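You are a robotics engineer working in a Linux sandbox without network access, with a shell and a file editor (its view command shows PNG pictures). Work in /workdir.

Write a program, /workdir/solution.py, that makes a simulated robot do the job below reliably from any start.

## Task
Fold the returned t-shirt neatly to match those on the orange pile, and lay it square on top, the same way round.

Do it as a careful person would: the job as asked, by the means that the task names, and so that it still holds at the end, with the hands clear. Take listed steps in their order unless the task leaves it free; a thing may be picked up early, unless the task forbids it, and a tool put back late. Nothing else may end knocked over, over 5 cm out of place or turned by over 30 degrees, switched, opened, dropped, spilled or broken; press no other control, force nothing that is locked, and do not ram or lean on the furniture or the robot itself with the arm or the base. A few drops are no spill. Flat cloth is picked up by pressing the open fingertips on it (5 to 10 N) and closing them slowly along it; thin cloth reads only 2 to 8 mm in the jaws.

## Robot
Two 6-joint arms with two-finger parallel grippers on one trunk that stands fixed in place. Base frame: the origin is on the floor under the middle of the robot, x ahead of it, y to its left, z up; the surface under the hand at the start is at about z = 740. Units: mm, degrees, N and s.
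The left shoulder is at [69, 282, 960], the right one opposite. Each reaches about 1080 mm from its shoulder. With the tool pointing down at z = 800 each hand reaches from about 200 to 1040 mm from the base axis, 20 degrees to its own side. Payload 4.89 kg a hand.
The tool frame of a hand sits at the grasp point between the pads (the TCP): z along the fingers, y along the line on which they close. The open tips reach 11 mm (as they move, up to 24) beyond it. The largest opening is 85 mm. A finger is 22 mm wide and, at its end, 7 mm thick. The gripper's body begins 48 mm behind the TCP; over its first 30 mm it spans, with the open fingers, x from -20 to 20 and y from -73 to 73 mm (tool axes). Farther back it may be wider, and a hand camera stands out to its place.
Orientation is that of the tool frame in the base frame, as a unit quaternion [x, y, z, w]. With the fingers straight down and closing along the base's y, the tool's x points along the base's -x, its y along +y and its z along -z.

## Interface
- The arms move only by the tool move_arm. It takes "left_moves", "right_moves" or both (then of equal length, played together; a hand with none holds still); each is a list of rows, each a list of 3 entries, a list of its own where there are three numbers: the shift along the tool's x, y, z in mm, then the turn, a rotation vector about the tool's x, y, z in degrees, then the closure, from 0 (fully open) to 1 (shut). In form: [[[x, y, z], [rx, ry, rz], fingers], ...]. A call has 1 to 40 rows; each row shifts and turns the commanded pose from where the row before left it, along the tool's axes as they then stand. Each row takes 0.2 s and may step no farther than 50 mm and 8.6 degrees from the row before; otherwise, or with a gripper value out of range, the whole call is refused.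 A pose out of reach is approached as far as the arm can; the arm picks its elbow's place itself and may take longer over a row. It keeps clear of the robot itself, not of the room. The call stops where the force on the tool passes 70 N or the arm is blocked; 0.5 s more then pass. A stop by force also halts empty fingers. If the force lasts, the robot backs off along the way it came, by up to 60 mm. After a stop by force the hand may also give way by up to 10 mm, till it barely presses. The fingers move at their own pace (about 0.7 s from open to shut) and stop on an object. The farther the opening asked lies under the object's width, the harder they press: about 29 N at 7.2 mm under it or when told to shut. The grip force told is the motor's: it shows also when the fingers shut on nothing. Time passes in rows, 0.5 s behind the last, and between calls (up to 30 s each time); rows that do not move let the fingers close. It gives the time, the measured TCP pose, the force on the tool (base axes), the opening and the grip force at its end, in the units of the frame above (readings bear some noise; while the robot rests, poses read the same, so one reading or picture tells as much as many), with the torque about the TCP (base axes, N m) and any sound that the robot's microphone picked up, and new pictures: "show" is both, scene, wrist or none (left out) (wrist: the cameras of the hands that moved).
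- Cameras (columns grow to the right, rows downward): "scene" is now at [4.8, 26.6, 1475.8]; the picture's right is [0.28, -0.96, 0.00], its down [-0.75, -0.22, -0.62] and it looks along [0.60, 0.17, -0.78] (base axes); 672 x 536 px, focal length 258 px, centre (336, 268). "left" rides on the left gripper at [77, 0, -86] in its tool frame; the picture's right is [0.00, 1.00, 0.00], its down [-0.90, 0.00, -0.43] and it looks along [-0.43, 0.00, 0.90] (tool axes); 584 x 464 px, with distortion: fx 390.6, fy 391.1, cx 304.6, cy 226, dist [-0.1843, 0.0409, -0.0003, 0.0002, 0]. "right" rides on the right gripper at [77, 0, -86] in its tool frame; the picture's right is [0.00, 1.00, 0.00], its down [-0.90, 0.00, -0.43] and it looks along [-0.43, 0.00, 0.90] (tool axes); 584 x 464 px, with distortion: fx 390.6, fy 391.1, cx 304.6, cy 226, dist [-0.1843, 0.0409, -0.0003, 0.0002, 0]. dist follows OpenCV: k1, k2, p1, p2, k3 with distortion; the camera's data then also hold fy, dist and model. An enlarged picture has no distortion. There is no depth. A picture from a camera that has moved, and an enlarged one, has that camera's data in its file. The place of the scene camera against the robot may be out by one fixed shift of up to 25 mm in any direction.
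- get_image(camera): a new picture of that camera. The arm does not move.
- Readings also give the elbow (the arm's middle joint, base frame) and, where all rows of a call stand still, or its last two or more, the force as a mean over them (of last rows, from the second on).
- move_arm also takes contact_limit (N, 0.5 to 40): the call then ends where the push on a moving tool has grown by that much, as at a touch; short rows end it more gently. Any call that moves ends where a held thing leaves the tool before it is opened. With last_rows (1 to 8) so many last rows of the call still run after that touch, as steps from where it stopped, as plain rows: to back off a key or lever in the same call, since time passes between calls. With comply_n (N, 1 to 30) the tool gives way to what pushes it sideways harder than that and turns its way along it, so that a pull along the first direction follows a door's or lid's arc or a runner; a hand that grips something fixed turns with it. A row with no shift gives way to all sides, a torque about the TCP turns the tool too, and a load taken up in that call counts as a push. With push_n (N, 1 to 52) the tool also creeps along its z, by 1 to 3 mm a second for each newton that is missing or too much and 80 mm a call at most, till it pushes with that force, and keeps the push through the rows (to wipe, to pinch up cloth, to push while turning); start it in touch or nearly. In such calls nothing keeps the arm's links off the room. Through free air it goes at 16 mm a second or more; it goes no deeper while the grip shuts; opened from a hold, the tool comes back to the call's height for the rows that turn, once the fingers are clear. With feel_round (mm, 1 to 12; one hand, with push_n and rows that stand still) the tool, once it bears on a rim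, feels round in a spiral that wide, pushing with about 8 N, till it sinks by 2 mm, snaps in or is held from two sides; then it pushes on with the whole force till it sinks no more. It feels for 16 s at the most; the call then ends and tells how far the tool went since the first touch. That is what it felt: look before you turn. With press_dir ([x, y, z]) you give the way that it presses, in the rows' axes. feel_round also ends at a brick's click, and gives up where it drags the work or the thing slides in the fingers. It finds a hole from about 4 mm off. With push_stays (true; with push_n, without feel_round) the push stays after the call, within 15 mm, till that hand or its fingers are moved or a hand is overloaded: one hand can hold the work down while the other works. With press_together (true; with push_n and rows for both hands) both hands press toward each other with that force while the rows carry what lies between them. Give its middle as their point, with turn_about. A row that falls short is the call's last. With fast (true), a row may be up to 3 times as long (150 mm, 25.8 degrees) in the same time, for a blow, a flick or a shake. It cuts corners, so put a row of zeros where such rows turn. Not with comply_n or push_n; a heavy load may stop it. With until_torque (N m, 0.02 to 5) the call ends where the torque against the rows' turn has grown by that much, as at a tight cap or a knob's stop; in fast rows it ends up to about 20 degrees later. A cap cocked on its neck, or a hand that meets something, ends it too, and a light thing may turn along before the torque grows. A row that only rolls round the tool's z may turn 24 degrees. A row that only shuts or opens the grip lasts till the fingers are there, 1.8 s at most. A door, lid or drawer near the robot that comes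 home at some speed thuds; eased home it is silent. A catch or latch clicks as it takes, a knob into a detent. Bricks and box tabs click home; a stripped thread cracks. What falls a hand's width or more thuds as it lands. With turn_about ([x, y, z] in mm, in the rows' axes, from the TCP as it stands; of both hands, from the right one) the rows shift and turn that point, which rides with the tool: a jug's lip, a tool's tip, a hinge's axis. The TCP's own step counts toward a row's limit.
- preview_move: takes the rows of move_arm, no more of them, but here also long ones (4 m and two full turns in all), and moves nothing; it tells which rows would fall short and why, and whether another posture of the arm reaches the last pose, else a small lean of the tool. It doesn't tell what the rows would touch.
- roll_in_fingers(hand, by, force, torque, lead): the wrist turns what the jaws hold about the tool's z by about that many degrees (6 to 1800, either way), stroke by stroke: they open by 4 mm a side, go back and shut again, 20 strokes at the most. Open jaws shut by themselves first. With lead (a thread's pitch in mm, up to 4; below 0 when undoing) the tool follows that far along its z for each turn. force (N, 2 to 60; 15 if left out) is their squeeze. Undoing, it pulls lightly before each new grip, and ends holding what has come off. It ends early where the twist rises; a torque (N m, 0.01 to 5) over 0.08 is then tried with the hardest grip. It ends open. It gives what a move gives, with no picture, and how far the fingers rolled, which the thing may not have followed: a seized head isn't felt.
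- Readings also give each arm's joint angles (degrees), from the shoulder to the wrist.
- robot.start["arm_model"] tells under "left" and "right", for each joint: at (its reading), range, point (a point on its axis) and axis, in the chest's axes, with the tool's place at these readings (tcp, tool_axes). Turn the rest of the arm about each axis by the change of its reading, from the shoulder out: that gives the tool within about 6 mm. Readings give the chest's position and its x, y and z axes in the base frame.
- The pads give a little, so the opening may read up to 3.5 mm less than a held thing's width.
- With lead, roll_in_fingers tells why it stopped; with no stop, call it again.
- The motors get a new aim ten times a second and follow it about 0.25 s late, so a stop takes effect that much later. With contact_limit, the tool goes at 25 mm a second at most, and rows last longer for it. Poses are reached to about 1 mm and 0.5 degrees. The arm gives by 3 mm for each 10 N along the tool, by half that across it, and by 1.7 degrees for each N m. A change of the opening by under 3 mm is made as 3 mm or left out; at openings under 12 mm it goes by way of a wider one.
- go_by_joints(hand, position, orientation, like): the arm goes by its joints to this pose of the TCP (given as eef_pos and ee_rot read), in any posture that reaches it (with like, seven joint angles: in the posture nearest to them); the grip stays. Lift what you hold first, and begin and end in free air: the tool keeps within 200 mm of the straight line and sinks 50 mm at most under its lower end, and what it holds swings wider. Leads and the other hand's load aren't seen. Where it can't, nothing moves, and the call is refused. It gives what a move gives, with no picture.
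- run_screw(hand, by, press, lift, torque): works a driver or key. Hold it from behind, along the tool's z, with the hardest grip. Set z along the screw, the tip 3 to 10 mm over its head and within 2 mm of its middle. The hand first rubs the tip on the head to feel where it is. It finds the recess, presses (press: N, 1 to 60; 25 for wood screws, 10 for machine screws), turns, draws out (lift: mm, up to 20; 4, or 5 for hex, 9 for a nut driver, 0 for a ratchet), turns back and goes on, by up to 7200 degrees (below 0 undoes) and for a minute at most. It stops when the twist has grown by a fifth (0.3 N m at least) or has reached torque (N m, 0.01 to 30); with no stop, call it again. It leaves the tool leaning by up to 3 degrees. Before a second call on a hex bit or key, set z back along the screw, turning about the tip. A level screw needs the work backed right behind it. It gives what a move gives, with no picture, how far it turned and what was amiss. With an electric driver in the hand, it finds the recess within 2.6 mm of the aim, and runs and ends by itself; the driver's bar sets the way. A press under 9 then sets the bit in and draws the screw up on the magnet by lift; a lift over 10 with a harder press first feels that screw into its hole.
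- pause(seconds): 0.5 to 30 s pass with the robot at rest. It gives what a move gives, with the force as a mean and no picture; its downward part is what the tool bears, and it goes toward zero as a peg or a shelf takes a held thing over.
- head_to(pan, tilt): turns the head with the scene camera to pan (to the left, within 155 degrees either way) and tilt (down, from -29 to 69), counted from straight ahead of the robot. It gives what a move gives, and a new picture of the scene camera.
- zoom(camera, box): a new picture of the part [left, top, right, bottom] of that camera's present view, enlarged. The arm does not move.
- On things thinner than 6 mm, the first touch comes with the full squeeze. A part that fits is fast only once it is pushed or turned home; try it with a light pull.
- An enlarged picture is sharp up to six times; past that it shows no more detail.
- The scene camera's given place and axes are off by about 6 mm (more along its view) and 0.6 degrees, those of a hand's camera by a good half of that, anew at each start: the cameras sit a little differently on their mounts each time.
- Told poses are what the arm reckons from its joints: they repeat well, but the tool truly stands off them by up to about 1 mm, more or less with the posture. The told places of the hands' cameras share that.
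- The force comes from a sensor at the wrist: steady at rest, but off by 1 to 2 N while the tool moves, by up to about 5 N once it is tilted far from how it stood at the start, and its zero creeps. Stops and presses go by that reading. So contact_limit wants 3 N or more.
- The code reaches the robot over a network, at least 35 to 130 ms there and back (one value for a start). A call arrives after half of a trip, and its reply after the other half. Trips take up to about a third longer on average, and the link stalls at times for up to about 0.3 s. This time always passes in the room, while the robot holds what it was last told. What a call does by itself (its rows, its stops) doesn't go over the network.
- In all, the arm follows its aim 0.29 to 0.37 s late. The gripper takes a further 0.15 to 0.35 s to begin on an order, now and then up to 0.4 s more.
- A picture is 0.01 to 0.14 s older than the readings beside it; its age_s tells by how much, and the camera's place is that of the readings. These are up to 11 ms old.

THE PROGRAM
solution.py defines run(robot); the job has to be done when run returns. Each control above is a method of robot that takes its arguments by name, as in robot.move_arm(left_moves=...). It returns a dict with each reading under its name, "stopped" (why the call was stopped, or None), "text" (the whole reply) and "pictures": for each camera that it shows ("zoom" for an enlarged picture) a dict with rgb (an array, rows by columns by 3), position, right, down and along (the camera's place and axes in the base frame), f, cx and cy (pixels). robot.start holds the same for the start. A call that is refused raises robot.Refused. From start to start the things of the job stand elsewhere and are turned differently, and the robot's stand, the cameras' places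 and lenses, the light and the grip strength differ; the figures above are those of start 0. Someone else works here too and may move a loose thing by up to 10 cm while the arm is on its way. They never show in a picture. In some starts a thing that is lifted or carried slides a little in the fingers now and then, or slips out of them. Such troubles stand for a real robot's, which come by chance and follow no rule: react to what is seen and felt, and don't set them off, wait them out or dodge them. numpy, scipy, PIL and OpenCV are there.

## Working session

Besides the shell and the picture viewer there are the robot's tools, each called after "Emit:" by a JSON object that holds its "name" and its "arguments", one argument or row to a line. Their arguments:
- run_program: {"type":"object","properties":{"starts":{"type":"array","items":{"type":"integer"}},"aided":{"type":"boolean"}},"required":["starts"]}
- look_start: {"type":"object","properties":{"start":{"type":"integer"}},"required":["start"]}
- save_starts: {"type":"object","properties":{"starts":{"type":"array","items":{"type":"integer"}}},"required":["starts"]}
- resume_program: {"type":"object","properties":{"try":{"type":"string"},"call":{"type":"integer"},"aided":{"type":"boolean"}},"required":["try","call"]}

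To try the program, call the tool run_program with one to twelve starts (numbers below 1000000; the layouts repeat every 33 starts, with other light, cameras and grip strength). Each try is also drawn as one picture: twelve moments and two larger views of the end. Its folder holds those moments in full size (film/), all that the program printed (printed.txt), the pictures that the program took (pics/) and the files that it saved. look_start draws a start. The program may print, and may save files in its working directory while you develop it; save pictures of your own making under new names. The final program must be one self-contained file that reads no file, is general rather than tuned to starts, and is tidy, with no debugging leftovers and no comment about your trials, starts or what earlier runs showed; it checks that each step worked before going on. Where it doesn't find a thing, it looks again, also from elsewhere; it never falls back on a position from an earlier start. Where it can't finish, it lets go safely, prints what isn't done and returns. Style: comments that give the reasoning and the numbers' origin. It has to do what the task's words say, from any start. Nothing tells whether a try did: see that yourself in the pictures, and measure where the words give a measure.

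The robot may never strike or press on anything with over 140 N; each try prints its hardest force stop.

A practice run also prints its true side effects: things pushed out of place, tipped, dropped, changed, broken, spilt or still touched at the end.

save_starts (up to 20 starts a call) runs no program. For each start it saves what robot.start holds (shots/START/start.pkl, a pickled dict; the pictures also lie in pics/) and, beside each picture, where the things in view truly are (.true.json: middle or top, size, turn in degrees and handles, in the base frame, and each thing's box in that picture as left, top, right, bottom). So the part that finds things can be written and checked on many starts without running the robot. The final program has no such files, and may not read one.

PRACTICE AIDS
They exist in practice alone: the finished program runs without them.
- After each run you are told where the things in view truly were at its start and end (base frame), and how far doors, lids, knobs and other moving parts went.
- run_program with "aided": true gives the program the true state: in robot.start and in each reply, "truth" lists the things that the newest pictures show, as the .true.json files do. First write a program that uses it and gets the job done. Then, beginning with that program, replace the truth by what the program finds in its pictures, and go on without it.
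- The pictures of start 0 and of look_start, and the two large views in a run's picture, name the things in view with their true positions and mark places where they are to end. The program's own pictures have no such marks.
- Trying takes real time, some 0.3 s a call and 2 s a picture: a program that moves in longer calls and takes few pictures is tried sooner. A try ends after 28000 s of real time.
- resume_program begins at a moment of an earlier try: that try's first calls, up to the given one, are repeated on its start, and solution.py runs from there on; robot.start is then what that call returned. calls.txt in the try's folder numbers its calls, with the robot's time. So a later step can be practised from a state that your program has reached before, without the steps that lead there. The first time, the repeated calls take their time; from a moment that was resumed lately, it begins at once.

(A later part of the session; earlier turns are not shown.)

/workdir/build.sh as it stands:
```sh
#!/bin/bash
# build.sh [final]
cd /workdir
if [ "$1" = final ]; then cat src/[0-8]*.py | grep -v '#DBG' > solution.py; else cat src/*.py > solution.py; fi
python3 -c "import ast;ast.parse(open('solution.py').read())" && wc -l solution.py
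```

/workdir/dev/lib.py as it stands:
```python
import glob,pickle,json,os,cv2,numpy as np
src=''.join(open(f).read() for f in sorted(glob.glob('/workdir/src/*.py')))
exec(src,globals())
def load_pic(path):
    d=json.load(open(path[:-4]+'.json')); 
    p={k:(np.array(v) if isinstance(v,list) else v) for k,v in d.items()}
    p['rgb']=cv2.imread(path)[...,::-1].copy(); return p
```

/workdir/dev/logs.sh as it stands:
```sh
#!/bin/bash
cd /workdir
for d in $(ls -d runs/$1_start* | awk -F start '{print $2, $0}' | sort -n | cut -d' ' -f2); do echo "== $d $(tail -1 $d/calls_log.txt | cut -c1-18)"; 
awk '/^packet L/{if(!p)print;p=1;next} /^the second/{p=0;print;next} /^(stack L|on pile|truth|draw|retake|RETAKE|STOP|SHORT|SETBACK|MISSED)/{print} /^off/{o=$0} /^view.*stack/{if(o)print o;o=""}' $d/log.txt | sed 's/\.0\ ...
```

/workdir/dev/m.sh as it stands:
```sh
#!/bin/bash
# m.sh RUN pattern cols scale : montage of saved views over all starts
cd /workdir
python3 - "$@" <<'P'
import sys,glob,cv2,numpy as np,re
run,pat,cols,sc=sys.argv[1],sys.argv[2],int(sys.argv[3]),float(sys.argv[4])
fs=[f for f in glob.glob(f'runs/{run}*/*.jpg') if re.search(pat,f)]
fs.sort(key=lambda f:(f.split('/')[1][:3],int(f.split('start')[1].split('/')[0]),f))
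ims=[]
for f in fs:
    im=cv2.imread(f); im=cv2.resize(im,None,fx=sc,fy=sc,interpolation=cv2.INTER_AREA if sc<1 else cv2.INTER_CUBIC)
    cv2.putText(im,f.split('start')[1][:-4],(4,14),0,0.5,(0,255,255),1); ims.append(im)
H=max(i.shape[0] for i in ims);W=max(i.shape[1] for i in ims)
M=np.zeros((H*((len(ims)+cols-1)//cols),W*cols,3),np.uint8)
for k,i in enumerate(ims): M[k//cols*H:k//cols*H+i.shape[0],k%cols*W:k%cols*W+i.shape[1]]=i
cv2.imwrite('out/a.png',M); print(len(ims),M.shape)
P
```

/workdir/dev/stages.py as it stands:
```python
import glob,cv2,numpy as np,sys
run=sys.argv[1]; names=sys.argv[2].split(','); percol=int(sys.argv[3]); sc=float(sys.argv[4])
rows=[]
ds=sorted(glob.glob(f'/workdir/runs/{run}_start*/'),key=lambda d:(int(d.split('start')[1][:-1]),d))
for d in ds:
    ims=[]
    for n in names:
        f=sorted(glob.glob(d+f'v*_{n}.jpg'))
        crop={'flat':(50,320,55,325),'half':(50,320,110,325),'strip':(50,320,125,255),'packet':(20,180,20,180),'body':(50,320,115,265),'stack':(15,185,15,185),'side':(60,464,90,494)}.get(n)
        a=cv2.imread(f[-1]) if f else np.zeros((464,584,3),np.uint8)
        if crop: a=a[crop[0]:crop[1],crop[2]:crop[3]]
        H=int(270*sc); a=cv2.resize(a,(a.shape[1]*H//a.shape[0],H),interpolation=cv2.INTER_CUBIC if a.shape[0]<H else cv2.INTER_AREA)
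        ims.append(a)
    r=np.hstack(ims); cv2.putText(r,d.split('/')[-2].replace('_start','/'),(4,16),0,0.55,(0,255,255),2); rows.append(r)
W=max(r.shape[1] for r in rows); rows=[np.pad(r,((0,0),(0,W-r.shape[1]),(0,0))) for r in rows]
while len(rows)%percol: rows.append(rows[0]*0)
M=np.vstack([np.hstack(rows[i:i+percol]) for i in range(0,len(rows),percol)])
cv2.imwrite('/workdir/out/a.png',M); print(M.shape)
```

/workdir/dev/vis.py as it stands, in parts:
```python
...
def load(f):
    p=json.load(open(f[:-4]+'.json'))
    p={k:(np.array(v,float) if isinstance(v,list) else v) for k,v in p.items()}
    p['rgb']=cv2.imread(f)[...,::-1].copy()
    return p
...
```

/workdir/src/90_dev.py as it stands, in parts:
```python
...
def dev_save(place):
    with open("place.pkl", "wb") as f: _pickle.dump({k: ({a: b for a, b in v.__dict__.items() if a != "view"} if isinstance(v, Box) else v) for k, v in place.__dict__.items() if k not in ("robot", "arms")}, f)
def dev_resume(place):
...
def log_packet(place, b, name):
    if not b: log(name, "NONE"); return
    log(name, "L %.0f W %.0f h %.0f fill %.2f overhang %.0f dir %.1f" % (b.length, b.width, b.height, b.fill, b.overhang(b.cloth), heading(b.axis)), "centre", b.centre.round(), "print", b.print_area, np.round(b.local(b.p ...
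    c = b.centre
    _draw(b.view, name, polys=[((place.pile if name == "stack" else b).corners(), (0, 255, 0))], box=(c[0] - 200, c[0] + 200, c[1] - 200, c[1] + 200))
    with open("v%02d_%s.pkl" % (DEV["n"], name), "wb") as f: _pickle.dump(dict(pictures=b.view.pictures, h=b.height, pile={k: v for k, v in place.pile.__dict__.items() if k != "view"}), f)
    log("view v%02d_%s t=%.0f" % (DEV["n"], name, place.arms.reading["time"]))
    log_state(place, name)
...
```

```bash
cd /workdir; sed -i 's/if a != "view"}/if a not in ("view", "neck")}/; s/if k != "view"}/if k not in ("view", "neck")}/' src/90_dev.py; grep -n "_pickle.dump" src/90_dev.py | cut -c1-260; ./build.sh; grep -h "pile" runs/043_start{0,1,12}/log.txt | cut -c1-200
```

```text
41:    with open("v%02d_%s.pkl" % (DEV["n"], name), "wb") as f: _pickle.dump(dict(pictures=view.pictures, marks=marks, centre=place.centre), f)
68:    with open("place.pkl", "wb") as f: _pickle.dump({k: ({a: b for a, b in v.__dict__.items() if a not in ("view", "neck")} if isinstance(v, Box) else v) for k, v in place.__dict__.items() if k not in ("robot", "arms")}, f)
83:    with open("v%02d_%s.pkl" % (DEV["n"], name), "wb") as f: _pickle.dump(dict(pictures=b.view.pictures, h=b.height, pile={k: v for k, v in place.pile.__dict__.items() if k not in ("view", "neck")}), f)
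133:    with open("r%02d_%s.pkl" % (DEV["n"], name), "wb") as f: _pickle.dump(dict(pictures=pics, at=at, base=base, axis=axis), f)
1522 solution.py
pile [ 703. -439.] dir 31.8 size 220 x 181 h 40.0 fill 0.95 print 5380 [ 5. 47.] [([703.0, -441.0, 771.0], 32.0), ([709.0, -436.0, 750.0], 29.0)]
pile [ 703. -440.] dir 31.8 size 220 x 180 h 42.4 fill 0.95 print 5316 [ 6. 47.] [([703.0, -441.0, 771.0], 32.0), ([709.0, -436.0, 750.0], 29.0)]
pile [ 842. -589.] dir 11.6 size 213 x 176 h 40.0 fill 0.94 print 5464 [ 5. 45.] [([840.0, -588.0, 771.0], 12.0), ([850.0, -576.0, 750.0], 9.0)]
pile [ 842. -589.] dir 11.7 size 212 x 174 h 42.7 fill 0.95 print 5424 [ 5. 45.] [([840.0, -588.0, 771.0], 12.0), ([850.0, -576.0, 750.0], 9.0)]
pile [735. 567.] dir -167.5 size 216 x 177 h 40.0 fill 0.95 print 5380 [ 5. 46.] [([734.0, 566.0, 771.0], 192.0), ([724.0, 553.0, 750.0], 190.0)]
pile [735. 567.] dir -167.5 size 215 x 176 h 42.3 fill 0.95 print 5348 [ 5. 46.] [([734.0, 566.0, 771.0], 192.0), ([724.0, 553.0, 750.0], 190.0)]
```

Emit:
{"name": "run_program", "arguments": {
  "starts": [0,1,2,3,4,9,10,12,17,19,24,27],
  "aided": true
}}

```text
start 0: the program ran to its end; ended at 619 s after 332 calls; force stops 0; side effects: none; picture: runs/044_start0/film.png
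truly, at the start (base frame, mm): returned t-shirt middle [566.0, 115.0, 762.0], its own corners (two of the hem, then the upper outer ends) [[526.0, 138.0, 741.0], [559.0, 101.0, 762.0], [488.0, 187.0, 743.0], [530.0, 43.0, 741.0]], the middle of its top edge [672.0, 186.0, 744.0], 24% lying open
truly, at the end (base frame, mm): returned t-shirt middle [695.0, 12.0, 776.0], its own corners (two of the hem, then the upper outer ends) [[655.0, 27.0, 741.0], [604.0, 8.0, 742.0], [748.0, -19.0, 771.0], [738.0, 5.0, 767.0]], the middle of its top edge [695.0, -12.0, 745.0], 17% lying open; folded orange t-shirt middle [703.0, -441.0, 771.0], turned -58.0 degrees; folded orange t-shirt middle [709.0, -436.0, 750.0], turned -61.0 degrees
The shirt is folded and lies square on the pile.

start 1: the program ran to its end; ended at 536 s after 270 calls; force stops 0; side effects: none; picture: runs/044_start1/film.png
truly, at the start (base frame, mm): returned t-shirt middle [812.0, 62.0, 762.0], its own corners (two of the hem, then the upper outer ends) [[766.0, 68.0, 741.0], [810.0, 46.0, 762.0], [712.0, 100.0, 743.0], [804.0, -18.0, 741.0]], the middle of its top edge [883.0, 167.0, 744.0], 24% lying open
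truly, at the end (base frame, mm): returned t-shirt middle [766.0, -7.0, 745.0], its own corners (two of the hem, then the upper outer ends) [[551.0, 162.0, 749.0], [542.0, -144.0, 744.0], [840.0, -160.0, 741.0], [853.0, 198.0, 743.0]], the middle of its top edge [964.0, -21.0, 742.0], 90% lying open; folded orange t-shirt middle [840.0, -588.0, 771.0], turned -78.0 degrees; folded orange t-shirt middle [850.0, -576.0, 750.0], turned -81.0 degrees
Setback: the hem corners did not come free.
Setback: the shirt lies on its back.
Not done: the shirt is not neatly folded on the pile, because the shirt lies on its back.

start 2: the program ran to its end; ended at 678 s after 352 calls; force stops 0; side effects: none; picture: runs/044_start2/film.png
truly, at the start (base frame, mm): returned t-shirt middle [757.0, 44.0, 762.0], its own corners (two of the hem, then the upper outer ends) [[719.0, 72.0, 741.0], [747.0, 31.0, 762.0], [687.0, 125.0, 743.0], [711.0, -23.0, 741.0]], the middle of its top edge [870.0, 102.0, 744.0], 24% lying open; folded orange t-shirt middle [779.0, -575.0, 771.0], turned -80.0 degrees; folded orange t-shirt middle [790.0, -563.0, 750.0], turned -83.0 degrees
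truly, at the end (base frame, mm): returned t-shirt middle [800.0, -1.0, 773.0], its own corners (two of the hem, then the upper outer ends) [[800.0, 13.0, 742.0], [716.0, 4.0, 742.0], [847.0, -32.0, 773.0], [833.0, 31.0, 741.0]], the middle of its top edge [779.0, -12.0, 764.0], 18% lying open; folded orange t-shirt middle [779.0, -575.0, 771.0], turned -80.0 degrees; folded orange t-shirt middle [790.0, -563.0, 750.0], turned -83.0 degrees
Setback: the open shirt does not lie true.
The shirt is folded and lies square on the pile.

start 3: the program ran to its end; ended at 351 s after 168 calls; force stops 0; side effects: none; picture: runs/044_start3/film.png
truly, at the start (base frame, mm): returned t-shirt middle [587.0, -184.0, 762.0], its own corners (two of the hem, then the upper outer ends) [[543.0, -171.0, 741.0], [582.0, -199.0, 762.0], [495.0, -130.0, 743.0], [566.0, -262.0, 741.0]], the middle of its top edge [675.0, -93.0, 744.0], 24% lying open; folded orange t-shirt middle [598.0, -839.0, 771.0], turned -100.0 degrees; folded orange t-shirt middle [608.0, -842.0, 750.0], turned -103.0 degrees
truly, at the end (base frame, mm): returned t-shirt middle [659.0, -178.0, 752.0], its own corners (two of the hem, then the upper outer ends) [[547.0, -352.0, 749.0], [531.0, -48.0, 744.0], [721.0, -59.0, 760.0], [702.0, -383.0, 741.0]], the middle of its top edge [607.0, -151.0, 746.0], 41% lying open; folded orange t-shirt middle [598.0, -839.0, 771.0], turned -100.0 degrees; folded orange t-shirt middle [608.0, -842.0, 750.0], turned -103.0 degrees
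Setback: the right hand lost the cloth.
Setback: the arm finds no smooth way.
Not done: the shirt is not neatly folded on the pile, because the arm finds no smooth way.

start 4: the program ran to its end; ended at 502 s after 277 calls; force stops 0; side effects: none; picture: runs/044_start4/film.png
truly, at the start (base frame, mm): returned t-shirt middle [667.0, -37.0, 762.0], its own corners (two of the hem, then the upper outer ends) [[622.0, -29.0, 741.0], [664.0, -53.0, 762.0], [570.0, 6.0, 743.0], [655.0, -117.0, 741.0]], the middle of its top edge [745.0, 63.0, 744.0], 24% lying open
truly, at the end (base frame, mm): returned t-shirt middle [724.0, 6.0, 772.0], its own corners (two of the hem, then the upper outer ends) [[718.0, 37.0, 742.0], [672.0, -58.0, 753.0], [782.0, -13.0, 764.0], [757.0, -7.0, 741.0]], the middle of its top edge [718.0, -26.0, 761.0], 17% lying open; folded orange t-shirt middle [729.0, -602.0, 771.0], turned -66.0 degrees; folded orange t-shirt middle [736.0, -595.0, 750.0], turned -69.0 degrees
The shirt is folded and lies square on the pile.

start 9: the program ran to its end; ended at 519 s after 277 calls; force stops 0; side effects: none; picture: runs/044_start9/film.png
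truly, at the start (base frame, mm): returned t-shirt middle [567.0, -223.0, 762.0], its own corners (two of the hem, then the upper outer ends) [[521.0, -218.0, 741.0], [565.0, -239.0, 762.0], [466.0, -187.0, 743.0], [561.0, -304.0, 741.0]], the middle of its top edge [637.0, -117.0, 744.0], 24% lying open
truly, at the end (base frame, mm): returned t-shirt middle [663.0, -185.0, 776.0], its own corners (two of the hem, then the upper outer ends) [[585.0, -189.0, 748.0], [622.0, -142.0, 741.0], [647.0, -166.0, 802.0], [696.0, -180.0, 798.0]], the middle of its top edge [673.0, -155.0, 772.0], 17% lying open; folded orange t-shirt middle [583.0, -898.0, 771.0], turned -63.0 degrees; folded orange t-shirt middle [590.0, -893.0, 750.0], turned -65.0 degrees
The shirt is folded and lies square on the pile.

start 10: the program ran to its end; ended at 538 s after 281 calls; force stops 0; side effects: none; picture: runs/044_start10/film.png
truly, at the start (base frame, mm): returned t-shirt middle [684.0, -24.0, 762.0], its own corners (two of the hem, then the upper outer ends) [[640.0, -10.0, 741.0], [679.0, -39.0, 762.0], [593.0, 31.0, 743.0], [662.0, -102.0, 741.0]], the middle of its top edge [773.0, 66.0, 744.0], 24% lying open
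truly, at the end (base frame, mm): returned t-shirt middle [699.0, -9.0, 773.0], its own corners (two of the hem, then the upper outer ends) [[764.0, -36.0, 742.0], [632.0, -20.0, 749.0], [681.0, -19.0, 787.0], [722.0, -36.0, 745.0]], the middle of its top edge [697.0, -49.0, 753.0], 18% lying open; folded orange t-shirt middle [604.0, -673.0, 771.0], turned -112.0 degrees; folded orange t-shirt middle [613.0, -669.0, 750.0], turned -115.0 degrees
The shirt is folded and lies square on the pile.

start 12: the program ran to its end; ended at 617 s after 331 calls; force stops 0; side effects: none; picture: runs/044_start12/film.png
truly, at the start (base frame, mm): returned t-shirt middle [844.0, -78.0, 762.0], its own corners (two of the hem, then the upper outer ends) [[885.0, -99.0, 741.0], [851.0, -64.0, 762.0], [925.0, -147.0, 743.0], [878.0, -4.0, 741.0]], the middle of its top edge [741.0, -152.0, 744.0], 24% lying open
truly, at the end (base frame, mm): returned t-shirt middle [686.0, 2.0, 776.0], its own corners (two of the hem, then the upper outer ends) [[675.0, -59.0, 742.0], [652.0, -4.0, 742.0], [702.0, 4.0, 786.0], [729.0, -4.0, 759.0]], the middle of its top edge [677.0, -5.0, 770.0], 17% lying open; folded orange t-shirt middle [734.0, 566.0, 771.0], turned 102.0 degrees; folded orange t-shirt middle [724.0, 553.0, 750.0], turned 100.0 degrees
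The shirt is folded and lies square on the pile.

start 17: the program ran to its end; ended at 574 s after 307 calls; force stops 0; side effects: none; picture: runs/044_start17/film.png
truly, at the start (base frame, mm): returned t-shirt middle [548.0, -36.0, 762.0], its own corners (two of the hem, then the upper outer ends) [[504.0, -22.0, 741.0], [543.0, -51.0, 762.0], [455.0, 18.0, 743.0], [527.0, -114.0, 741.0]], the middle of its top edge [635.0, 56.0, 744.0], 24% lying open
truly, at the end (base frame, mm): returned t-shirt middle [662.0, -1.0, 770.0], its own corners (two of the hem, then the upper outer ends) [[629.0, -85.0, 750.0], [629.0, 35.0, 741.0], [639.0, -15.0, 800.0], [564.0, 30.0, 741.0]], the middle of its top edge [681.0, 13.0, 780.0], 18% lying open; folded orange t-shirt middle [558.0, -690.0, 771.0], turned -60.0 degrees; folded orange t-shirt middle [564.0, -686.0, 750.0], turned -62.0 degrees
The shirt is folded and lies square on the pile.

start 19: the program ran to its end; ended at 522 s after 281 calls; force stops 0; side effects: none; picture: runs/044_start19/film.png
truly, at the start (base frame, mm): returned t-shirt middle [573.0, -41.0, 762.0], its own corners (two of the hem, then the upper outer ends) [[527.0, -38.0, 741.0], [572.0, -57.0, 762.0], [470.0, -10.0, 743.0], [571.0, -122.0, 741.0]], the middle of its top edge [636.0, 69.0, 744.0], 24% lying open; folded orange t-shirt middle [504.0, -644.0, 771.0], turned -121.0 degrees; folded orange t-shirt middle [512.0, -641.0, 750.0], turned -124.0 degrees
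truly, at the end (base frame, mm): returned t-shirt middle [693.0, -12.0, 768.0], its own corners (two of the hem, then the upper outer ends) [[730.0, 0.0, 741.0], [645.0, -66.0, 745.0], [727.0, -39.0, 785.0], [664.0, -56.0, 779.0]], the middle of its top edge [680.0, -74.0, 741.0], 20% lying open; folded orange t-shirt middle [504.0, -644.0, 771.0], turned -121.0 degrees; folded orange t-shirt middle [512.0, -641.0, 750.0], turned -124.0 degrees
The shirt is folded and lies square on the pile.

start 24: the program ran to its end; ended at 516 s after 281 calls; force stops 0; side effects: none; picture: runs/044_start24/film.png
truly, at the start (base frame, mm): returned t-shirt middle [662.0, 83.0, 762.0], its own corners (two of the hem, then the upper outer ends) [[618.0, 97.0, 741.0], [657.0, 67.0, 762.0], [570.0, 137.0, 743.0], [640.0, 5.0, 741.0]], the middle of its top edge [751.0, 173.0, 744.0], 24% lying open
truly, at the end (base frame, mm): returned t-shirt middle [674.0, 7.0, 769.0], its own corners (two of the hem, then the upper outer ends) [[696.0, 2.0, 741.0], [640.0, 30.0, 741.0], [612.0, -23.0, 747.0], [700.0, 40.0, 745.0]], the middle of its top edge [677.0, -53.0, 743.0], 19% lying open; folded orange t-shirt middle [549.0, -512.0, 771.0], turned -72.0 degrees; folded orange t-shirt middle [559.0, -501.0, 750.0], turned -75.0 degrees
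The shirt is folded and lies square on the pile.

start 27: the program ran to its end; ended at 634 s after 340 calls; force stops 0; side effects: none; picture: runs/044_start27/film.png
truly, at the start (base frame, mm): returned t-shirt middle [660.0, -48.0, 762.0], its own corners (two of the hem, then the upper outer ends) [[617.0, -32.0, 741.0], [655.0, -63.0, 762.0], [570.0, 10.0, 743.0], [636.0, -125.0, 741.0]], the middle of its top edge [752.0, 40.0, 744.0], 24% lying open
truly, at the end (base frame, mm): returned t-shirt middle [691.0, -15.0, 770.0], its own corners (two of the hem, then the upper outer ends) [[678.0, -56.0, 742.0], [675.0, 45.0, 742.0], [737.0, -30.0, 743.0], [587.0, 49.0, 746.0]], the middle of its top edge [719.0, 10.0, 755.0], 21% lying open; folded orange t-shirt middle [567.0, -701.0, 771.0], turned -66.0 degrees; folded orange t-shirt middle [575.0, -694.0, 750.0], turned -68.0 degrees
Setback: the hem corners did not come free.
The shirt is folded and lies square on the pile.
```

```bash
cd /workdir; dev/logs.sh 044; python3 dev/stages.py 044 body,packet,stack,side 2 0.85; python3 dev/relief.py 044 4 final
```

```text
== runs/044_start0 t=618.9 real=5308 
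the second fold L 435 W 187 (186) dir -0.3 fill 0.97 neck -1 436 slope -0.05 misfit 1.2 foot [410.   8.]
packet L 233 W 198 h 27 fill 0.94 overhang 7 dir -177.9 ratio 0.98 neck 10 misfit 2.2 slope 0.02 
draw 0 hem [[16, 355], [-59, 342]] neck [ -1. 412.] centre [  1. 302.]
draw 1 hem [[15, 284], [-61, 272]] neck [ -7. 336.] centre [  0. 230.]
draw 2 hem [[14, 230], [-72, 216]] neck [-13. 255.] centre [ -2. 159.]
draw 3 hem [[12, 205], [-71, 191]] neck [-13. 234.] centre [ -3. 131.]
stack L 227 W 187 h 69 fill 0.94 overhang 7 dir 25.2 ratio 0.84 neck 11 misfit 2.1 slope -0.04 
off [3. 0.] turn 1.2
on pile: up 27 turn -6.6 foot [8. 3.] overhang 21 neck -7 print [ 3. 25.]
truth corners [[91, 26], [-79, 10], [-99, 208], [82, 229]] neck [-15. 225.] top 40
stack L 227 W 191 h 69 fill 0.94 overhang 6 dir 26.7 ratio 0.88 neck 7 misfit 1.8 slope -0.04 
on pile: up 27 turn -5.2 foot [7. 4.] overhang 20 neck -7 print [ 3. 28.]
truth corners [[92, 25], [-83, 9], [-103, 208], [90, 227]] neck [-10. 227.] top 29
retake: on pile True
== runs/044_start1 t=535.8 real=4971 
STOP t=97.9 stopped in row 1 (right hand): the held thing left the tool; the commanded pose is now the measured one
SETBACK the hem corners did not come free
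SETBACK the shirt lies on its back
== runs/044_start2 t=677.6 real=5482 
SETBACK the open shirt does not lie true
the second fold L 430 W 179 (185) dir 0.9 fill 0.97 neck -10 429 slope -0.03 misfit 2.5 foot [529.  -0.]
packet L 237 W 186 h 27 fill 0.95 overhang 4 dir -178.4 ratio 0.93 neck 7 misfit 1.8 slope -0.05 
draw 0 hem [[25, 347], [-53, 339]] neck [ -2. 418.] centre [ -1. 303.]
draw 1 hem [[19, 277], [-52, 268]] neck [ -8. 346.] centre [ -2. 231.]
draw 2 hem [[18, 219], [-51, 213]] neck [ -7. 245.] centre [ -3. 157.]
draw 3 hem [[19, 195], [-49, 191]] neck [ -7. 238.] centre [ -3. 131.]
stack L 229 W 180 h 70 fill 0.93 overhang 4 dir 7.2 ratio 0.89 neck 1 misfit 2.4 slope -0.05 
off [ 6. -3.] turn 1.8
on pile: up 27 turn -2.6 foot [3. 3.] overhang 16 neck -6 print [ 0. 29.]
truth corners [[83, 26], [-94, 18], [-99, 222], [72, 234]] neck [ -9. 229.] top 37
stack L 227 W 186 h 70 fill 0.94 overhang 3 dir 8 ratio 0.93 neck 1 misfit 2.2 slope -0.07 
on pile: up 27 turn -1.9 foot [2. 6.] overhang 16 neck -5 print [-0. 33.]
truth corners [[75, 16], [-95, 13], [-102, 225], [79, 234]] neck [ -8. 229.] top 28
retake: on pile True
== runs/044_start3 t=350.6 real=3327 
SETBACK the right hand lost the cloth
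SETBACK the arm finds no smooth way
== runs/044_start4 t=502.1 real=4547 
the second fold L 426 W 174 (180) dir -0.2 fill 0.97 neck 10 425 slope 0.01 misfit 1.4 foot [432.   9.]
packet L 210 W 181 h 27 fill 0.95 overhang 5 dir -179.9 ratio 0.96 neck 8 misfit 3.3 slope -0.01 
draw 0 hem [[6, 349], [-39, 336]] neck [  5. 377.] centre [  5. 288.]
draw 1 hem [[8, 280], [-36, 271]] neck [  6. 309.] centre [  4. 218.]
draw 2 hem [[7, 223], [-35, 218]] neck [  4. 237.] centre [  4. 143.]
draw 3 hem [[7, 201], [-35, 196]] neck [  2. 218.] centre [  4. 116.]
stack L 208 W 175 h 70 fill 0.94 overhang 4 dir 22.1 ratio 0.87 neck 5 misfit 2.1 slope -0.05 
off [ 3. -3.] turn -0.6
on pile: up 27 turn -1.4 foot [3. 7.] overhang 5 neck 3 print [ 4. 11.]
truth corners [[89, 1], [-81, 5], [-81, 201], [96, 200]] neck [  2. 203.] top 37
stack L 209 W 178 h 70 fill 0.95 overhang 5 dir 22.7 ratio 0.94 neck 7 misfit 1.3 slope -0.05 
on pile: up 27 turn -0.9 foot [3. 6.] overhang 7 neck 7 print [ 3. 14.]
truth corners [[91, -0], [-82, -1], [-83, 207], [100, 198]] neck [  5. 205.] top 28
retake: on pile True
== runs/044_start9 t=518.5 real=4670 
the second fold L 430 W 181 (180) dir 2.8 fill 0.97 neck -5 428 slope 0.08 misfit 1.1 foot [ 414. -182.]
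packet L 218 W 177 h 27 fill 0.93 overhang 3 dir -178.8 ratio 0.85 neck 18 misfit 1.9 slope -0.10 
draw 0 hem [[24, 350], [-36, 335]] neck [ -1. 381.] centre [ -1. 288.]
draw 1 hem [[23, 282], [-36, 267]] neck [ -3. 313.] centre [ -1. 218.]
draw 2 hem [[21, 223], [-38, 210]] neck [ -5. 240.] centre [ -2. 143.]
draw 3 hem [[21, 203], [-36, 190]] neck [ -3. 226.] centre [ -2. 118.]
stack L 211 W 173 h 70 fill 0.94 overhang 4 dir 24.2 ratio 0.83 neck 8 misfit 1.1 slope -0.06 
off [ 4. -1.] turn 0
on pile: up 27 turn -3.1 foot [4. 2.] overhang 4 neck 0 print [-0.  9.]
truth corners [[83, 3], [-87, 6], [-91, 197], [86, 201]] neck [ -3. 208.] top 36
stack L 216 W 175 h 70 fill 0.94 overhang 5 dir 24.7 ratio 0.86 neck 8 misfit 1 slope -0.07 
on pile: up 27 turn -2.5 foot [ 3. -1.] overhang 7 neck 2 print [-2. 11.]
truth corners [[86, 3], [-88, 2], [-88, 204], [90, 201]] neck [ -2. 210.] top 29
retake: on pile True
== runs/044_start10 t=538.0 real=4813 
the second fold L 429 W 178 (185) dir 2.9 fill 0.98 neck 4 430 slope 0.03 misfit 0.8 foot [425. -27.]
packet L 227 W 181 h 27 fill 0.94 overhang 4 dir -176.6 ratio 0.91 neck 2 misfit 2.2 slope -0.03 
draw 0 hem [[21, 354], [-44, 346]] neck [ -6. 407.] centre [ -6. 304.]
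draw 1 hem [[15, 288], [-47, 274]] neck [-18. 341.] centre [ -8. 233.]
draw 2 hem [[16, 224], [-49, 214]] neck [-15. 239.] centre [ -9. 156.]
draw 3 hem [[15, 205], [-50, 193]] neck [-19. 230.] centre [ -9. 131.]
stack L 223 W 185 h 70 fill 0.95 overhang 6 dir -26.4 ratio 0.79 neck 1 misfit 2.5 slope 0.01 flaw is not smooth
off [ 1. -1.] turn -0.5
on pile: up 27 turn -4.3 foot [-1.  4.] overhang 21 neck -16 print [-8. 24.]
truth corners [[-82, 1], [-98, 215], [73, 226], [83, 25]] neck [-20. 227.] top 36
stack L 224 W 185 h 70 fill 0.96 overhang 6 dir -25.8 ratio 0.87 neck -7 misfit 1.8 slope 0.03 
on pile: up 27 turn -3.7 foot [-2.  3.] overhang 20 neck -23 print [-8. 28.]
truth corners [[-81, -3], [-104, 217], [75, 228], [84, 22]] neck [-21. 228.] top 30
retake: on pile True
== runs/044_start12 t=617.1 real=5387 
the second fold L 427 W 184 (182) dir -2.9 fill 0.96 neck -4 427 slope 0.03 misfit 1.7 foot [407.  18.]
packet L 233 W 179 h 27 fill 0.96 overhang 2 dir 178.7 ratio 0.94 neck -2 misfit 1.4 slope -0.00 
draw 0 hem [[30, 330], [-41, 334]] neck [-15. 409.] centre [  3. 298.]
draw 1 hem [[26, 260], [-42, 264]] neck [-21. 335.] centre [  0. 225.]
draw 2 hem [[25, 202], [-45, 204]] neck [-22. 244.] centre [ -1. 150.]
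draw 3 hem [[24, 179], [-45, 182]] neck [-24. 234.] centre [ -2. 123.]
stack L 225 W 181 h 69 fill 0.96 overhang 4 dir -172 ratio 0.87 neck -7 misfit 2.4 slope 0.01 
off [ 1. -5.] turn 0.7
on pile: up 27 turn -4.5 foot [3. 1.] overhang 18 neck -22 print [-6. 25.]
truth corners [[92, 12], [-78, -8], [-110, 209], [67, 233]] neck [-25. 227.] top 34
stack L 227 W 182 h 69 fill 0.96 overhang 4 dir -172.4 ratio 0.90 neck -2 misfit 2.2 slope -0.02 
on pile: up 27 turn -5 foot [ 3. -2.] overhang 19 neck -19 print [-7. 27.]
truth corners [[93, 11], [-80, -10], [-111, 209], [71, 233]] neck [-25. 228.] top 30
retake: on pile True
== runs/044_start17 t=574.0 real=5050 
the second fold L 428 W 174 (182) dir 4.4 fill 0.96 neck 5 429 slope 0.04 misfit 1.1 foot [410.   4.]
packet L 222 W 177 h 27 fill 0.95 overhang 2 dir -171.9 ratio 0.93 neck -17 misfit 4.1 slope 0.00 
draw 0 hem [[40, 345], [-34, 333]] neck [ -9. 400.] centre [  5. 293.]
draw 1 hem [[47, 274], [-25, 274]] neck [  5. 330.] centre [  6. 225.]
draw 2 hem [[47, 223], [-27, 224]] neck [  1. 246.] centre [  6. 152.]
draw 3 hem [[47, 197], [-25, 200]] neck [  2. 231.] centre [  6. 124.]
stack L 214 W 178 h 70 fill 0.95 overhang 4 dir 33.9 ratio 0.85 neck -11 misfit 3.2 slope -0.04 
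off [ 2. -2.] turn 1.7
on pile: up 27 turn 3.5 foot [1. 3.] overhang 15 neck 3 print [ 4. 18.]
truth corners [[78, -3], [-88, 13], [-75, 221], [96, 207]] neck [  3. 220.] top 36
stack L 220 W 178 h 70 fill 0.95 overhang 3 dir 33.8 ratio 0.91 neck -5 misfit 1.6 slope -0.01 
on pile: up 27 turn 3.4 foot [1. 2.] overhang 15 neck 9 print [ 5. 23.]
truth corners [[78, -7], [-88, 13], [-72, 227], [96, 208]] neck [  6. 223.] top 29
retake: on pile True
== runs/044_start19 t=521.6 real=4800 
the second fold L 437 W 185 (183) dir 5.8 fill 0.94 neck -1 435 slope 0.13 misfit 1 foot [406. -34.]
packet L 228 W 185 h 27 fill 0.93 overhang 7 dir -170.7 ratio 0.97 neck 10 misfit 1.2 slope -0.08 
draw 0 hem [[19, 352], [-43, 334]] neck [  1. 397.] centre [  3. 296.]
draw 1 hem [[18, 279], [-44, 262]] neck [ -3. 324.] centre [  2. 222.]
draw 2 hem [[14, 223], [-47, 207]] neck [ -9. 242.] centre [  0. 149.]
draw 3 hem [[15, 201], [-46, 186]] neck [ -9. 230.] centre [  1. 122.]
stack L 221 W 184 h 70 fill 0.94 overhang 6 dir -36.6 ratio 0.89 neck 2 misfit 1.4 slope -0.05 
off [2. 1.] turn 0.2
on pile: up 27 turn -5.8 foot [4. 3.] overhang 20 neck -16 print [-9. 16.]
truth corners [[-72, -8], [-92, 211], [85, 215], [88, 13]] neck [-11. 220.] top 33
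stack L 225 W 185 h 70 fill 0.94 overhang 7 dir -34.9 ratio 0.93 neck 1 misfit 1.2 slope -0.04 
on pile: up 27 turn -4.1 foot [3. 1.] overhang 20 neck -12 print [-8. 17.]
truth corners [[-74, -7], [-91, 213], [94, 212], [91, 12]] neck [ -9. 221.] top 28
retake: on pile True
== runs/044_start24 t=515.8 real=4525 
the second fold L 432 W 184 (182) dir 6.8 fill 0.95 neck -8 428 slope 0.16 misfit 1.1 foot [402.  15.]
packet L 225 W 185 h 27 fill 0.94 overhang 3 dir -172.2 ratio 0.97 neck 13 misfit 0.7 slope -0.08 
draw 0 hem [[19, 342], [-36, 331]] neck [ 21. 393.] centre [  4. 291.]
draw 1 hem [[17, 274], [-36, 265]] neck [ 16. 326.] centre [  4. 222.]
draw 2 hem [[14, 207], [-40, 199]] neck [ 13. 241.] centre [  2. 143.]
draw 3 hem [[13, 188], [-40, 179]] neck [ 11. 232.] centre [  2. 117.]
stack L 220 W 182 h 69 fill 0.94 overhang 2 dir 16.2 ratio 0.92 neck 13 misfit 1.6 slope -0.08 
off [5. 2.] turn -0.3
on pile: up 27 turn -1.6 foot [2. 1.] overhang 7 neck 9 print [ 5. 15.]
truth corners [[92, 13], [-82, -1], [-82, 215], [94, 205]] neck [ 10. 219.] top 37
stack L 222 W 184 h 69 fill 0.94 overhang 2 dir 17.1 ratio 0.93 neck 13 misfit 1.4 slope -0.09 
on pile: up 27 turn -0.8 foot [ 2. -2.] overhang 7 neck 12 print [ 6. 15.]
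truth corners [[89, 6], [-82, -5], [-79, 219], [99, 203]] neck [ 13. 218.] top 28
retake: on pile True
== runs/044_start27 t=633.9 real=5453 
SETBACK the hem corners did not come free
the second fold L 430 W 183 (182) dir 9.5 fill 0.98 neck -10 429 slope 0.12 misfit 1.1 foot [393. -23.]
packet L 228 W 180 h 27 fill 0.94 overhang 4 dir -168.7 ratio 0.94 neck 10 misfit 1.6 slope -0.14 
draw 0 hem [[31, 346], [-39, 316]] neck [  9. 396.] centre [  1. 293.]
draw 1 hem [[28, 278], [-39, 249]] neck [  2. 326.] centre [  1. 222.]
draw 2 hem [[25, 220], [-40, 189]] neck [ -1. 250.] centre [ -1. 148.]
draw 3 hem [[24, 199], [-41, 167]] neck [ -3. 232.] centre [ -0. 121.]
stack L 220 W 176 h 70 fill 0.95 overhang 4 dir 19.5 ratio 0.85 neck 7 misfit 2.6 slope -0.09 
off [2. 2.] turn -0.3
on pile: up 27 turn -4.6 foot [6. 5.] overhang 13 neck -5 print [ 1. 19.]
truth corners [[92, 16], [-79, 1], [-100, 205], [79, 215]] neck [ -5. 222.] top 40
stack L 222 W 178 h 70 fill 0.96 overhang 6 dir 19.5 ratio 0.89 neck 8 misfit 1.9 slope -0.09 
on pile: up 27 turn -4.6 foot [5. 4.] overhang 16 neck -4 print [-0. 21.]
truth corners [[93, 11], [-77, -6], [-103, 206], [89, 213]] neck [ -2. 223.] top 30
retake: on pile True
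(1374, 1628, 3)
044/0_final sd 4.7 slope 14 >30:0.03 pct [19. 28. 37.] ncc 0.95 0.0
044/2_final sd 3.9 slope 12 >30:0.04 pct [17. 27. 34.] ncc 0.95 1.0
044/4_final sd 3.3 slope 12 >30:0.03 pct [ 7. 12. 20.] ncc 0.93 0.0
044/9_final sd 4.4 slope 14 >30:0.06 pct [ 9. 18. 27.] ncc 0.93 0.0
044/10_final sd 4.0 slope 14 >30:0.05 pct [16. 25. 33.] ncc 0.90 0.0
044/12_final sd 5.4 slope 14 >30:0.07 pct [ 7. 17. 28.] ncc 0.86 1.0
044/17_final sd 4.3 slope 13 >30:0.07 pct [10. 18. 26.] ncc 0.84 -1.0
044/19_final sd 4.3 slope 13 >30:0.05 pct [ 7. 20. 27.] ncc 0.91 0.0
044/24_final sd 4.8 slope 14 >30:0.07 pct [ 5. 21. 27.] ncc 0.82 -1.0
044/27_final sd 4.9 slope 16 >30:0.11 pct [ 9. 21. 27.] ncc 0.90 1.0
```

View /workdir/out/a.png

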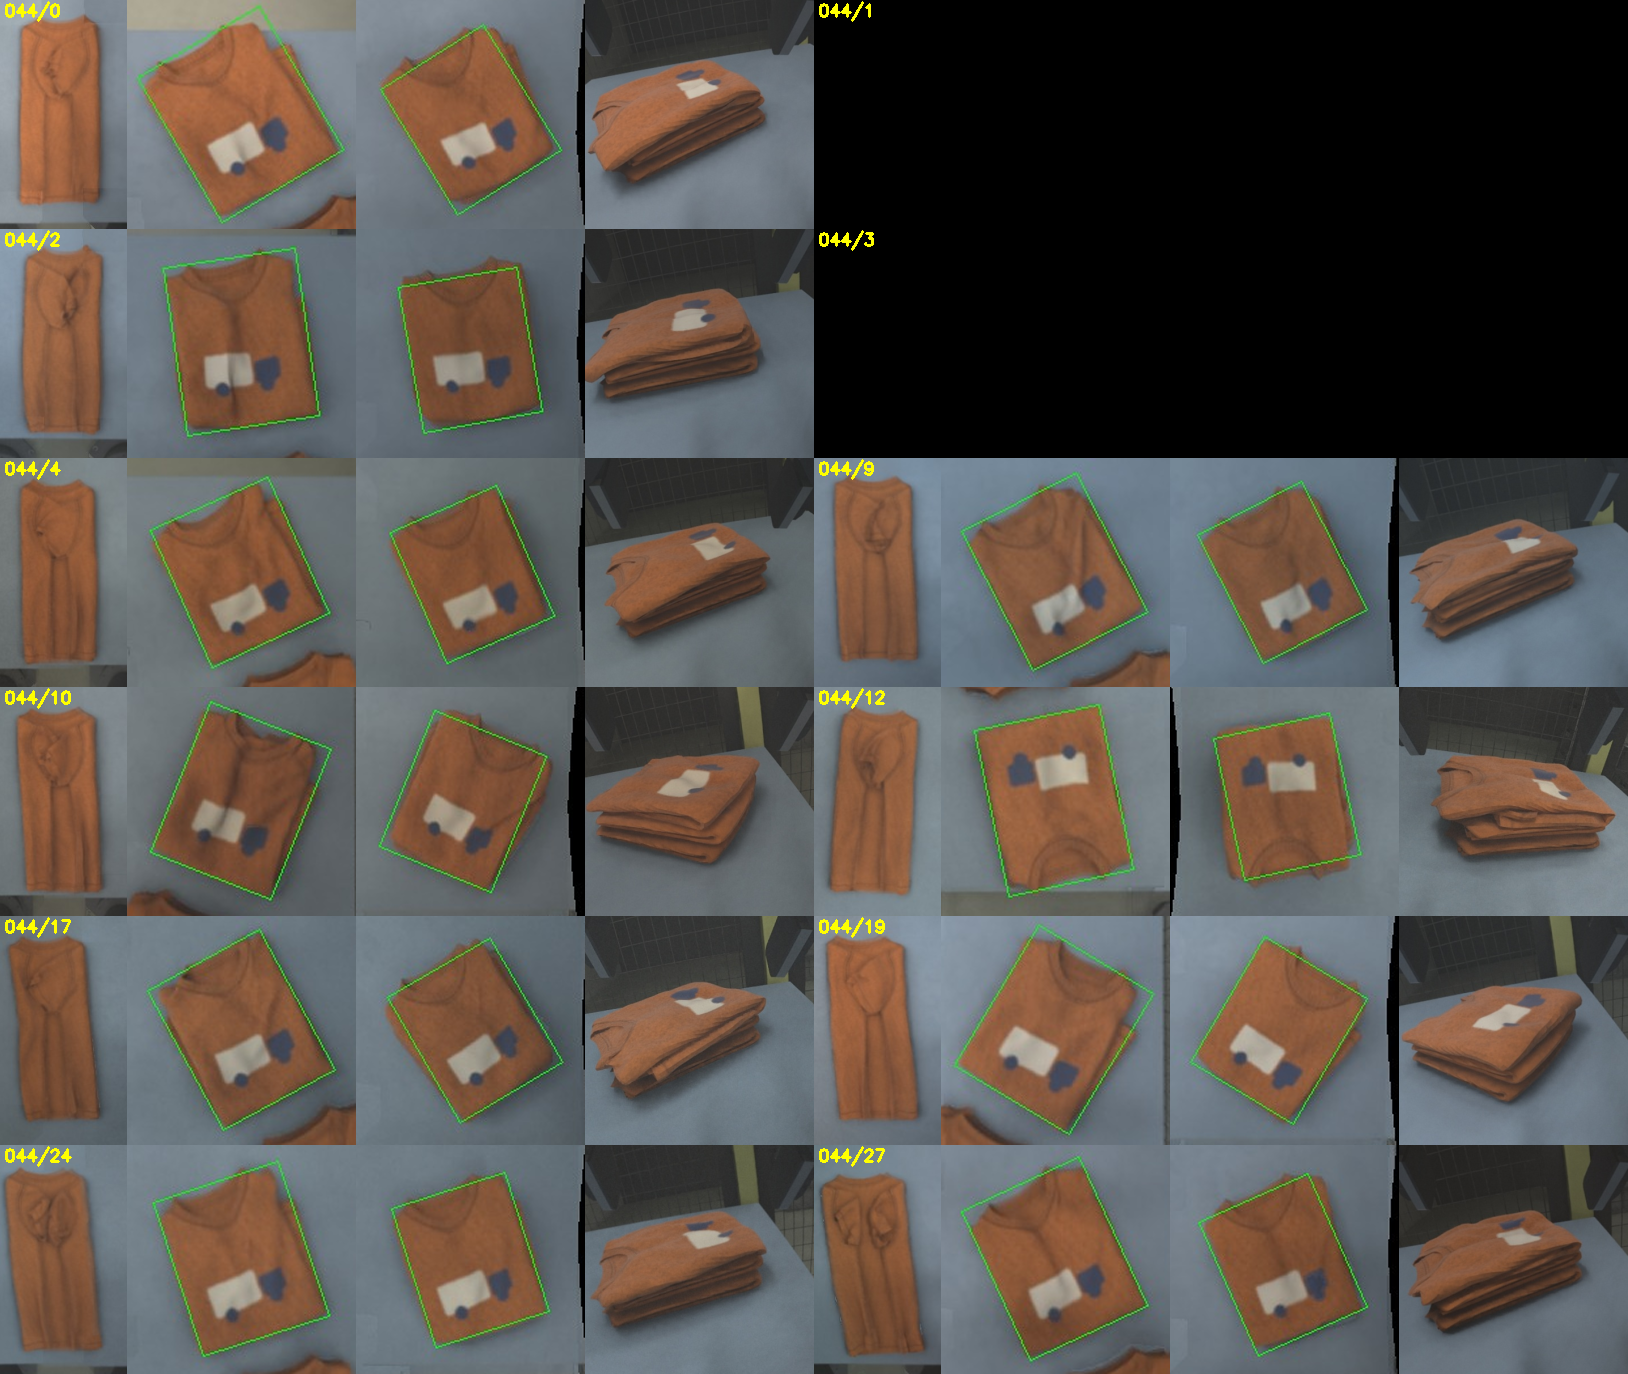

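```bash
cd /workdir; for s in 1 3; do echo == $s; grep -v "^option\|^pile\|^felt" runs/044_start$s/log.txt | cut -c1-170; done
```

```text
== 1
table near 514 far 1210 ends 358 -840, 3 pictures
room [-462.  338.] middle 0 right
view v04_heap t=34 call=
view v05_tail t=58 call=
tail gap 440 331
view v06_tail t=86 call=
tail gap 432 452
STOP t=97.9 stopped in row 1 (right hand): the held thing left the tool; the commanded pose is now the measured one
span 482
stretched t=112 [[546, -267, 1057], [516, -34, 873], [540, 242, 1078], [569, -171, 848]] [552, 75, 909] 0.2 1094.0
squareness 0.70
view v07_cuffs t=122 call=
span 460
stretched t=142 [[576, -195, 852], [488, -96, 1041], [538, 231, 1076], [528, -230, 1071]] [507, 12, 1002] 0.22 1093.0
squareness 0.53
view v08_nohem t=152 call=
SETBACK the hem corners did not come free
view v09_heap t=162 call=
view v10_tail t=186 call=
tail gap 440 395
view v11_tail t=213 call=
tail gap 432 431
view v12_tail t=242 call=
tail gap 432 457
span 477
stretched t=258 [[533, -240, 1070], [564, -51, 897], [529, 239, 1086], [516, -241, 1057]] [463, 10, 1007] 0.31 1093.0
squareness 0.68
view v13_cuffs t=268 call=
span 324
stretched t=288 [[562, -220, 812], [535, -164, 1071], [527, 163, 1087], [625, -17, 746]] [571, -1, 939] 0.17 1093.0
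squareness 0.98
view v14_hem t=298 call=
span 273
stretched t=314 [[644, -152, 1180], [658, -111, 911], [699, 170, 834], [618, 77, 1109]] [636, 101, 1029] 0.11 1202.0
view v15_flat t=330 call=
view v16_tail t=353 call=
tail gap 440 432
view v17_tail t=381 call=
tail gap 432 378
view v18_tail t=408 call=
tail gap 432 416
view v19_tail t=436 call=
tail gap 420 426
span 475
stretched t=454 [[522, 238, 1086], [517, 54, 928], [506, -256, 1086], [532, 58, 793]] [559, -166, 904] 0.21 1097.0
squareness 0.82
view v20_cuffs t=463 call=
span 458
stretched t=483 [[543, 144, 772], [566, -147, 795], [538, -230, 1076], [528, 230, 1082]] [532, -10, 1001] 0.17 1092.0
squareness 1.02
view v21_hem t=493 call=
span 300
stretched t=509 [[642, 169, 1187], [644, -157, 1180], [629, -173, 847], [643, 168, 853]] [628, -18, 783] 0.11 1196.0
view v22_flat t=524 call=
SETBACK the shirt lies on its back
== 3
table near 308 far 1012 ends 110 -1086, 3 pictures
room [-717.   90.] middle -175 right
view v04_heap t=37 call=
view v05_tail t=62 call=
tail gap 440 354
view v06_tail t=90 call=
tail gap 432 444
SETBACK the right hand lost the cloth
view v07_heap t=120 call=
view v08_tail t=143 call=
tail gap 440 400
view v09_tail t=171 call=
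tail gap 432 467
span 495
stretched t=188 [[408, 73, 1073], [424, -129, 861], [407, -430, 1029], [381, -121, 835]] [371, -348, 959] 0.23 1086.0
squareness 0.79
view v10_cuffs t=198 call=
span 396
stretched t=219 [[429, 1, 758], [399, -264, 742], [411, -374, 1076], [405, 24, 1077]] [370, -235, 1094] 0.2 1108.0
squareness 1.01
view v11_hem t=228 call=
span 310
stretched t=245 [[518, -5, 1180], [510, -332, 1178], [519, -347, 838], [520, -6, 849]] [498, -186, 781] 0.12 1196.0
view v12_flat t=259 call=
view v13_tail t=281 call=
tail gap 440 475
span 497
stretched t=302 [[425, -423, 1077], [423, -213, 908], [417, 74, 1080], [390, -275, 793]] [393, -38, 888] 0.18 1092.0
squareness 0.78
view v14_cuffs t=312 call=
SETBACK the arm finds no smooth way
```

```bash
cd /workdir; grep -n "t=9[0-9]\.\|t=10[0-9]\.\|t=11[0-2]\." runs/044_start3/calls_log.txt | cut -c1-260; echo; tail -12 runs/044_start3/calls_log.txt | cut -c1-260; python3 - <<'P'
import pickle
d=pickle.load(open('runs/044_start3/v14_cuffs.pkl','rb')); print(d['marks'])
P
dev/m.sh 044_start[13] 'start[13]/v.*(cuffs|nohem|hem|flat)' 5 0.85
```

```text
31:t=90.3 real=610 r [580, -365, 400, 90, 0, 0] miss 1.2 F[0.1, -1.0, 0.0] open 84.8 gf 0 | 
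32:t=94.4 real=671 r [531, -288, 90, -29, 0, 0] miss 0.3 F[-0.5, 0.0, -0.2] open 46.0 gf 0 | 
34:t=95.9 real=701 r [531, -288, 34, -29, 0, 0] miss 0.6 F[0.0, -0.1, 0.2] open 46.0 gf 0 | 
35:t=98.3 real=755 r [531, -288, -8, -29, 0, 0] miss 12.3 F[-0.6, -0.2, 2.1] open 46.0 gf 0 | stopped in row 9 (right hand): the force on the tool changed by as much as was asked; the commanded pose now lies on the row's line, as far along as the tool got
36:t=100.5 real=795 r [531, -288, 3, -29, 0, 0] miss 3.1 F[1.0, 0.2, 8.0] open 1.6 gf 28 | 
37:t=104.0 real=893 l [410, 20, 335, 0, 0, 0] miss 3.0 F[0.7, -0.1, -0.5] open 2.8 gf 27 | r [410, -370, 335, 0, 0, 0] miss 1.0 F[0.3, 0.2, -0.6] open 0.4 gf 26 | 
38:t=106.2 real=929 r [410, -370, 335, 0, 0, 0] miss 0.5 F[-0.5, -0.1, -0.4] open 85.2 gf 0 | 
39:t=109.4 real=955 r [520, -605, 330, 90, 0, 0] miss 1.0 F[-0.4, 0.0, 0.7] open 85.2 gf 0 | 
40:t=112.7 real=1007 l [700, -175, 70, 0, 0, 0] miss 3.0 F[0.2, 0.4, 0.4] open 2.8 gf 27 | 

t=323.3 real=3060 l [802, 59, -8, -10, 0, 0] miss 11.6 F[-0.2, 0.2, 2.1] open 46.0 gf 0 | stopped in row 8 (left hand): the force on the tool changed by as much as was asked; the commanded pose now lies on the row's line, as far along as the tool got
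t=325.5 real=3097 r [525, -290, 2, -55, 0, 0] miss 4.0 F[1.5, 1.6, 7.4] open 2.8 gf 27 | l [802, 59, 2, -10, 0, 0] miss 4.6 F[-0.2, -1.1, 6.1] open 3.2 gf 27 | 
t=329.1 real=3164 l [410, 20, 335, 0, 0, 0] miss 5.2 F[0.7, 0.0, -0.3] open 3.2 gf 27 | r [410, -370, 335, 0, 0, 0] miss 2.0 F[-0.7, -0.4, -0.8] open 2.8 gf 27 | 
t=334.4 real=3238 l [700, -55, 70, 0, 0, 0] miss 5.1 F[0.0, 0.3, 0.5] open 3.2 gf 27 | r [700, -295, 70, 0, 0, 0] miss 0.9 F[-0.1, 0.0, -0.3] open 2.8 gf 27 | 
t=336.4 real=3260 l [700, -55, 70, 0, 0, 0] miss 4.8 F[-0.5, 0.1, 0.4] open 85.2 gf 0 | 
t=340.1 real=3300 l [520, 255, 330, -90, 0, 0] miss 0.6 F[0.5, -0.2, -0.4] open 85.2 gf 0 | 
t=342.2 real=3319 r [700, -295, 70, 0, 0, 0] miss 1.4 F[-0.2, 0.1, 0.0] open 85.2 gf 0 | 
t=345.9 real=3323 r [520, -605, 330, 90, 0, 0] miss 2.2 F[0.2, 0.4, 0.1] open 85.2 gf 0 | 
t=347.1 real=3323 l [520, 255, 330, -90, 0, 0] miss 0.4 F[0.5, -0.1, -0.4] open 85.2 gf 0 | 
t=348.2 real=3324 l [520, 255, 330, -90, 0, 0] miss 0.4 F[0.5, 0.0, -0.3] open 85.2 gf 0 | 
t=349.4 real=3326 r [520, -605, 330, 90, 0, 0] miss 0.3 F[-0.2, -0.3, 0.0] open 85.2 gf 0 | 
t=350.6 real=3327 r [520, -605, 330, 90, 0, 0] miss 0.3 F[-0.4, -0.3, 0.1] open 85.2 gf 0 | 
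[array([ 524.51008236, -289.74000661]), array([802.42166212,  58.78613772])]
12 (894, 1615, 3)
```

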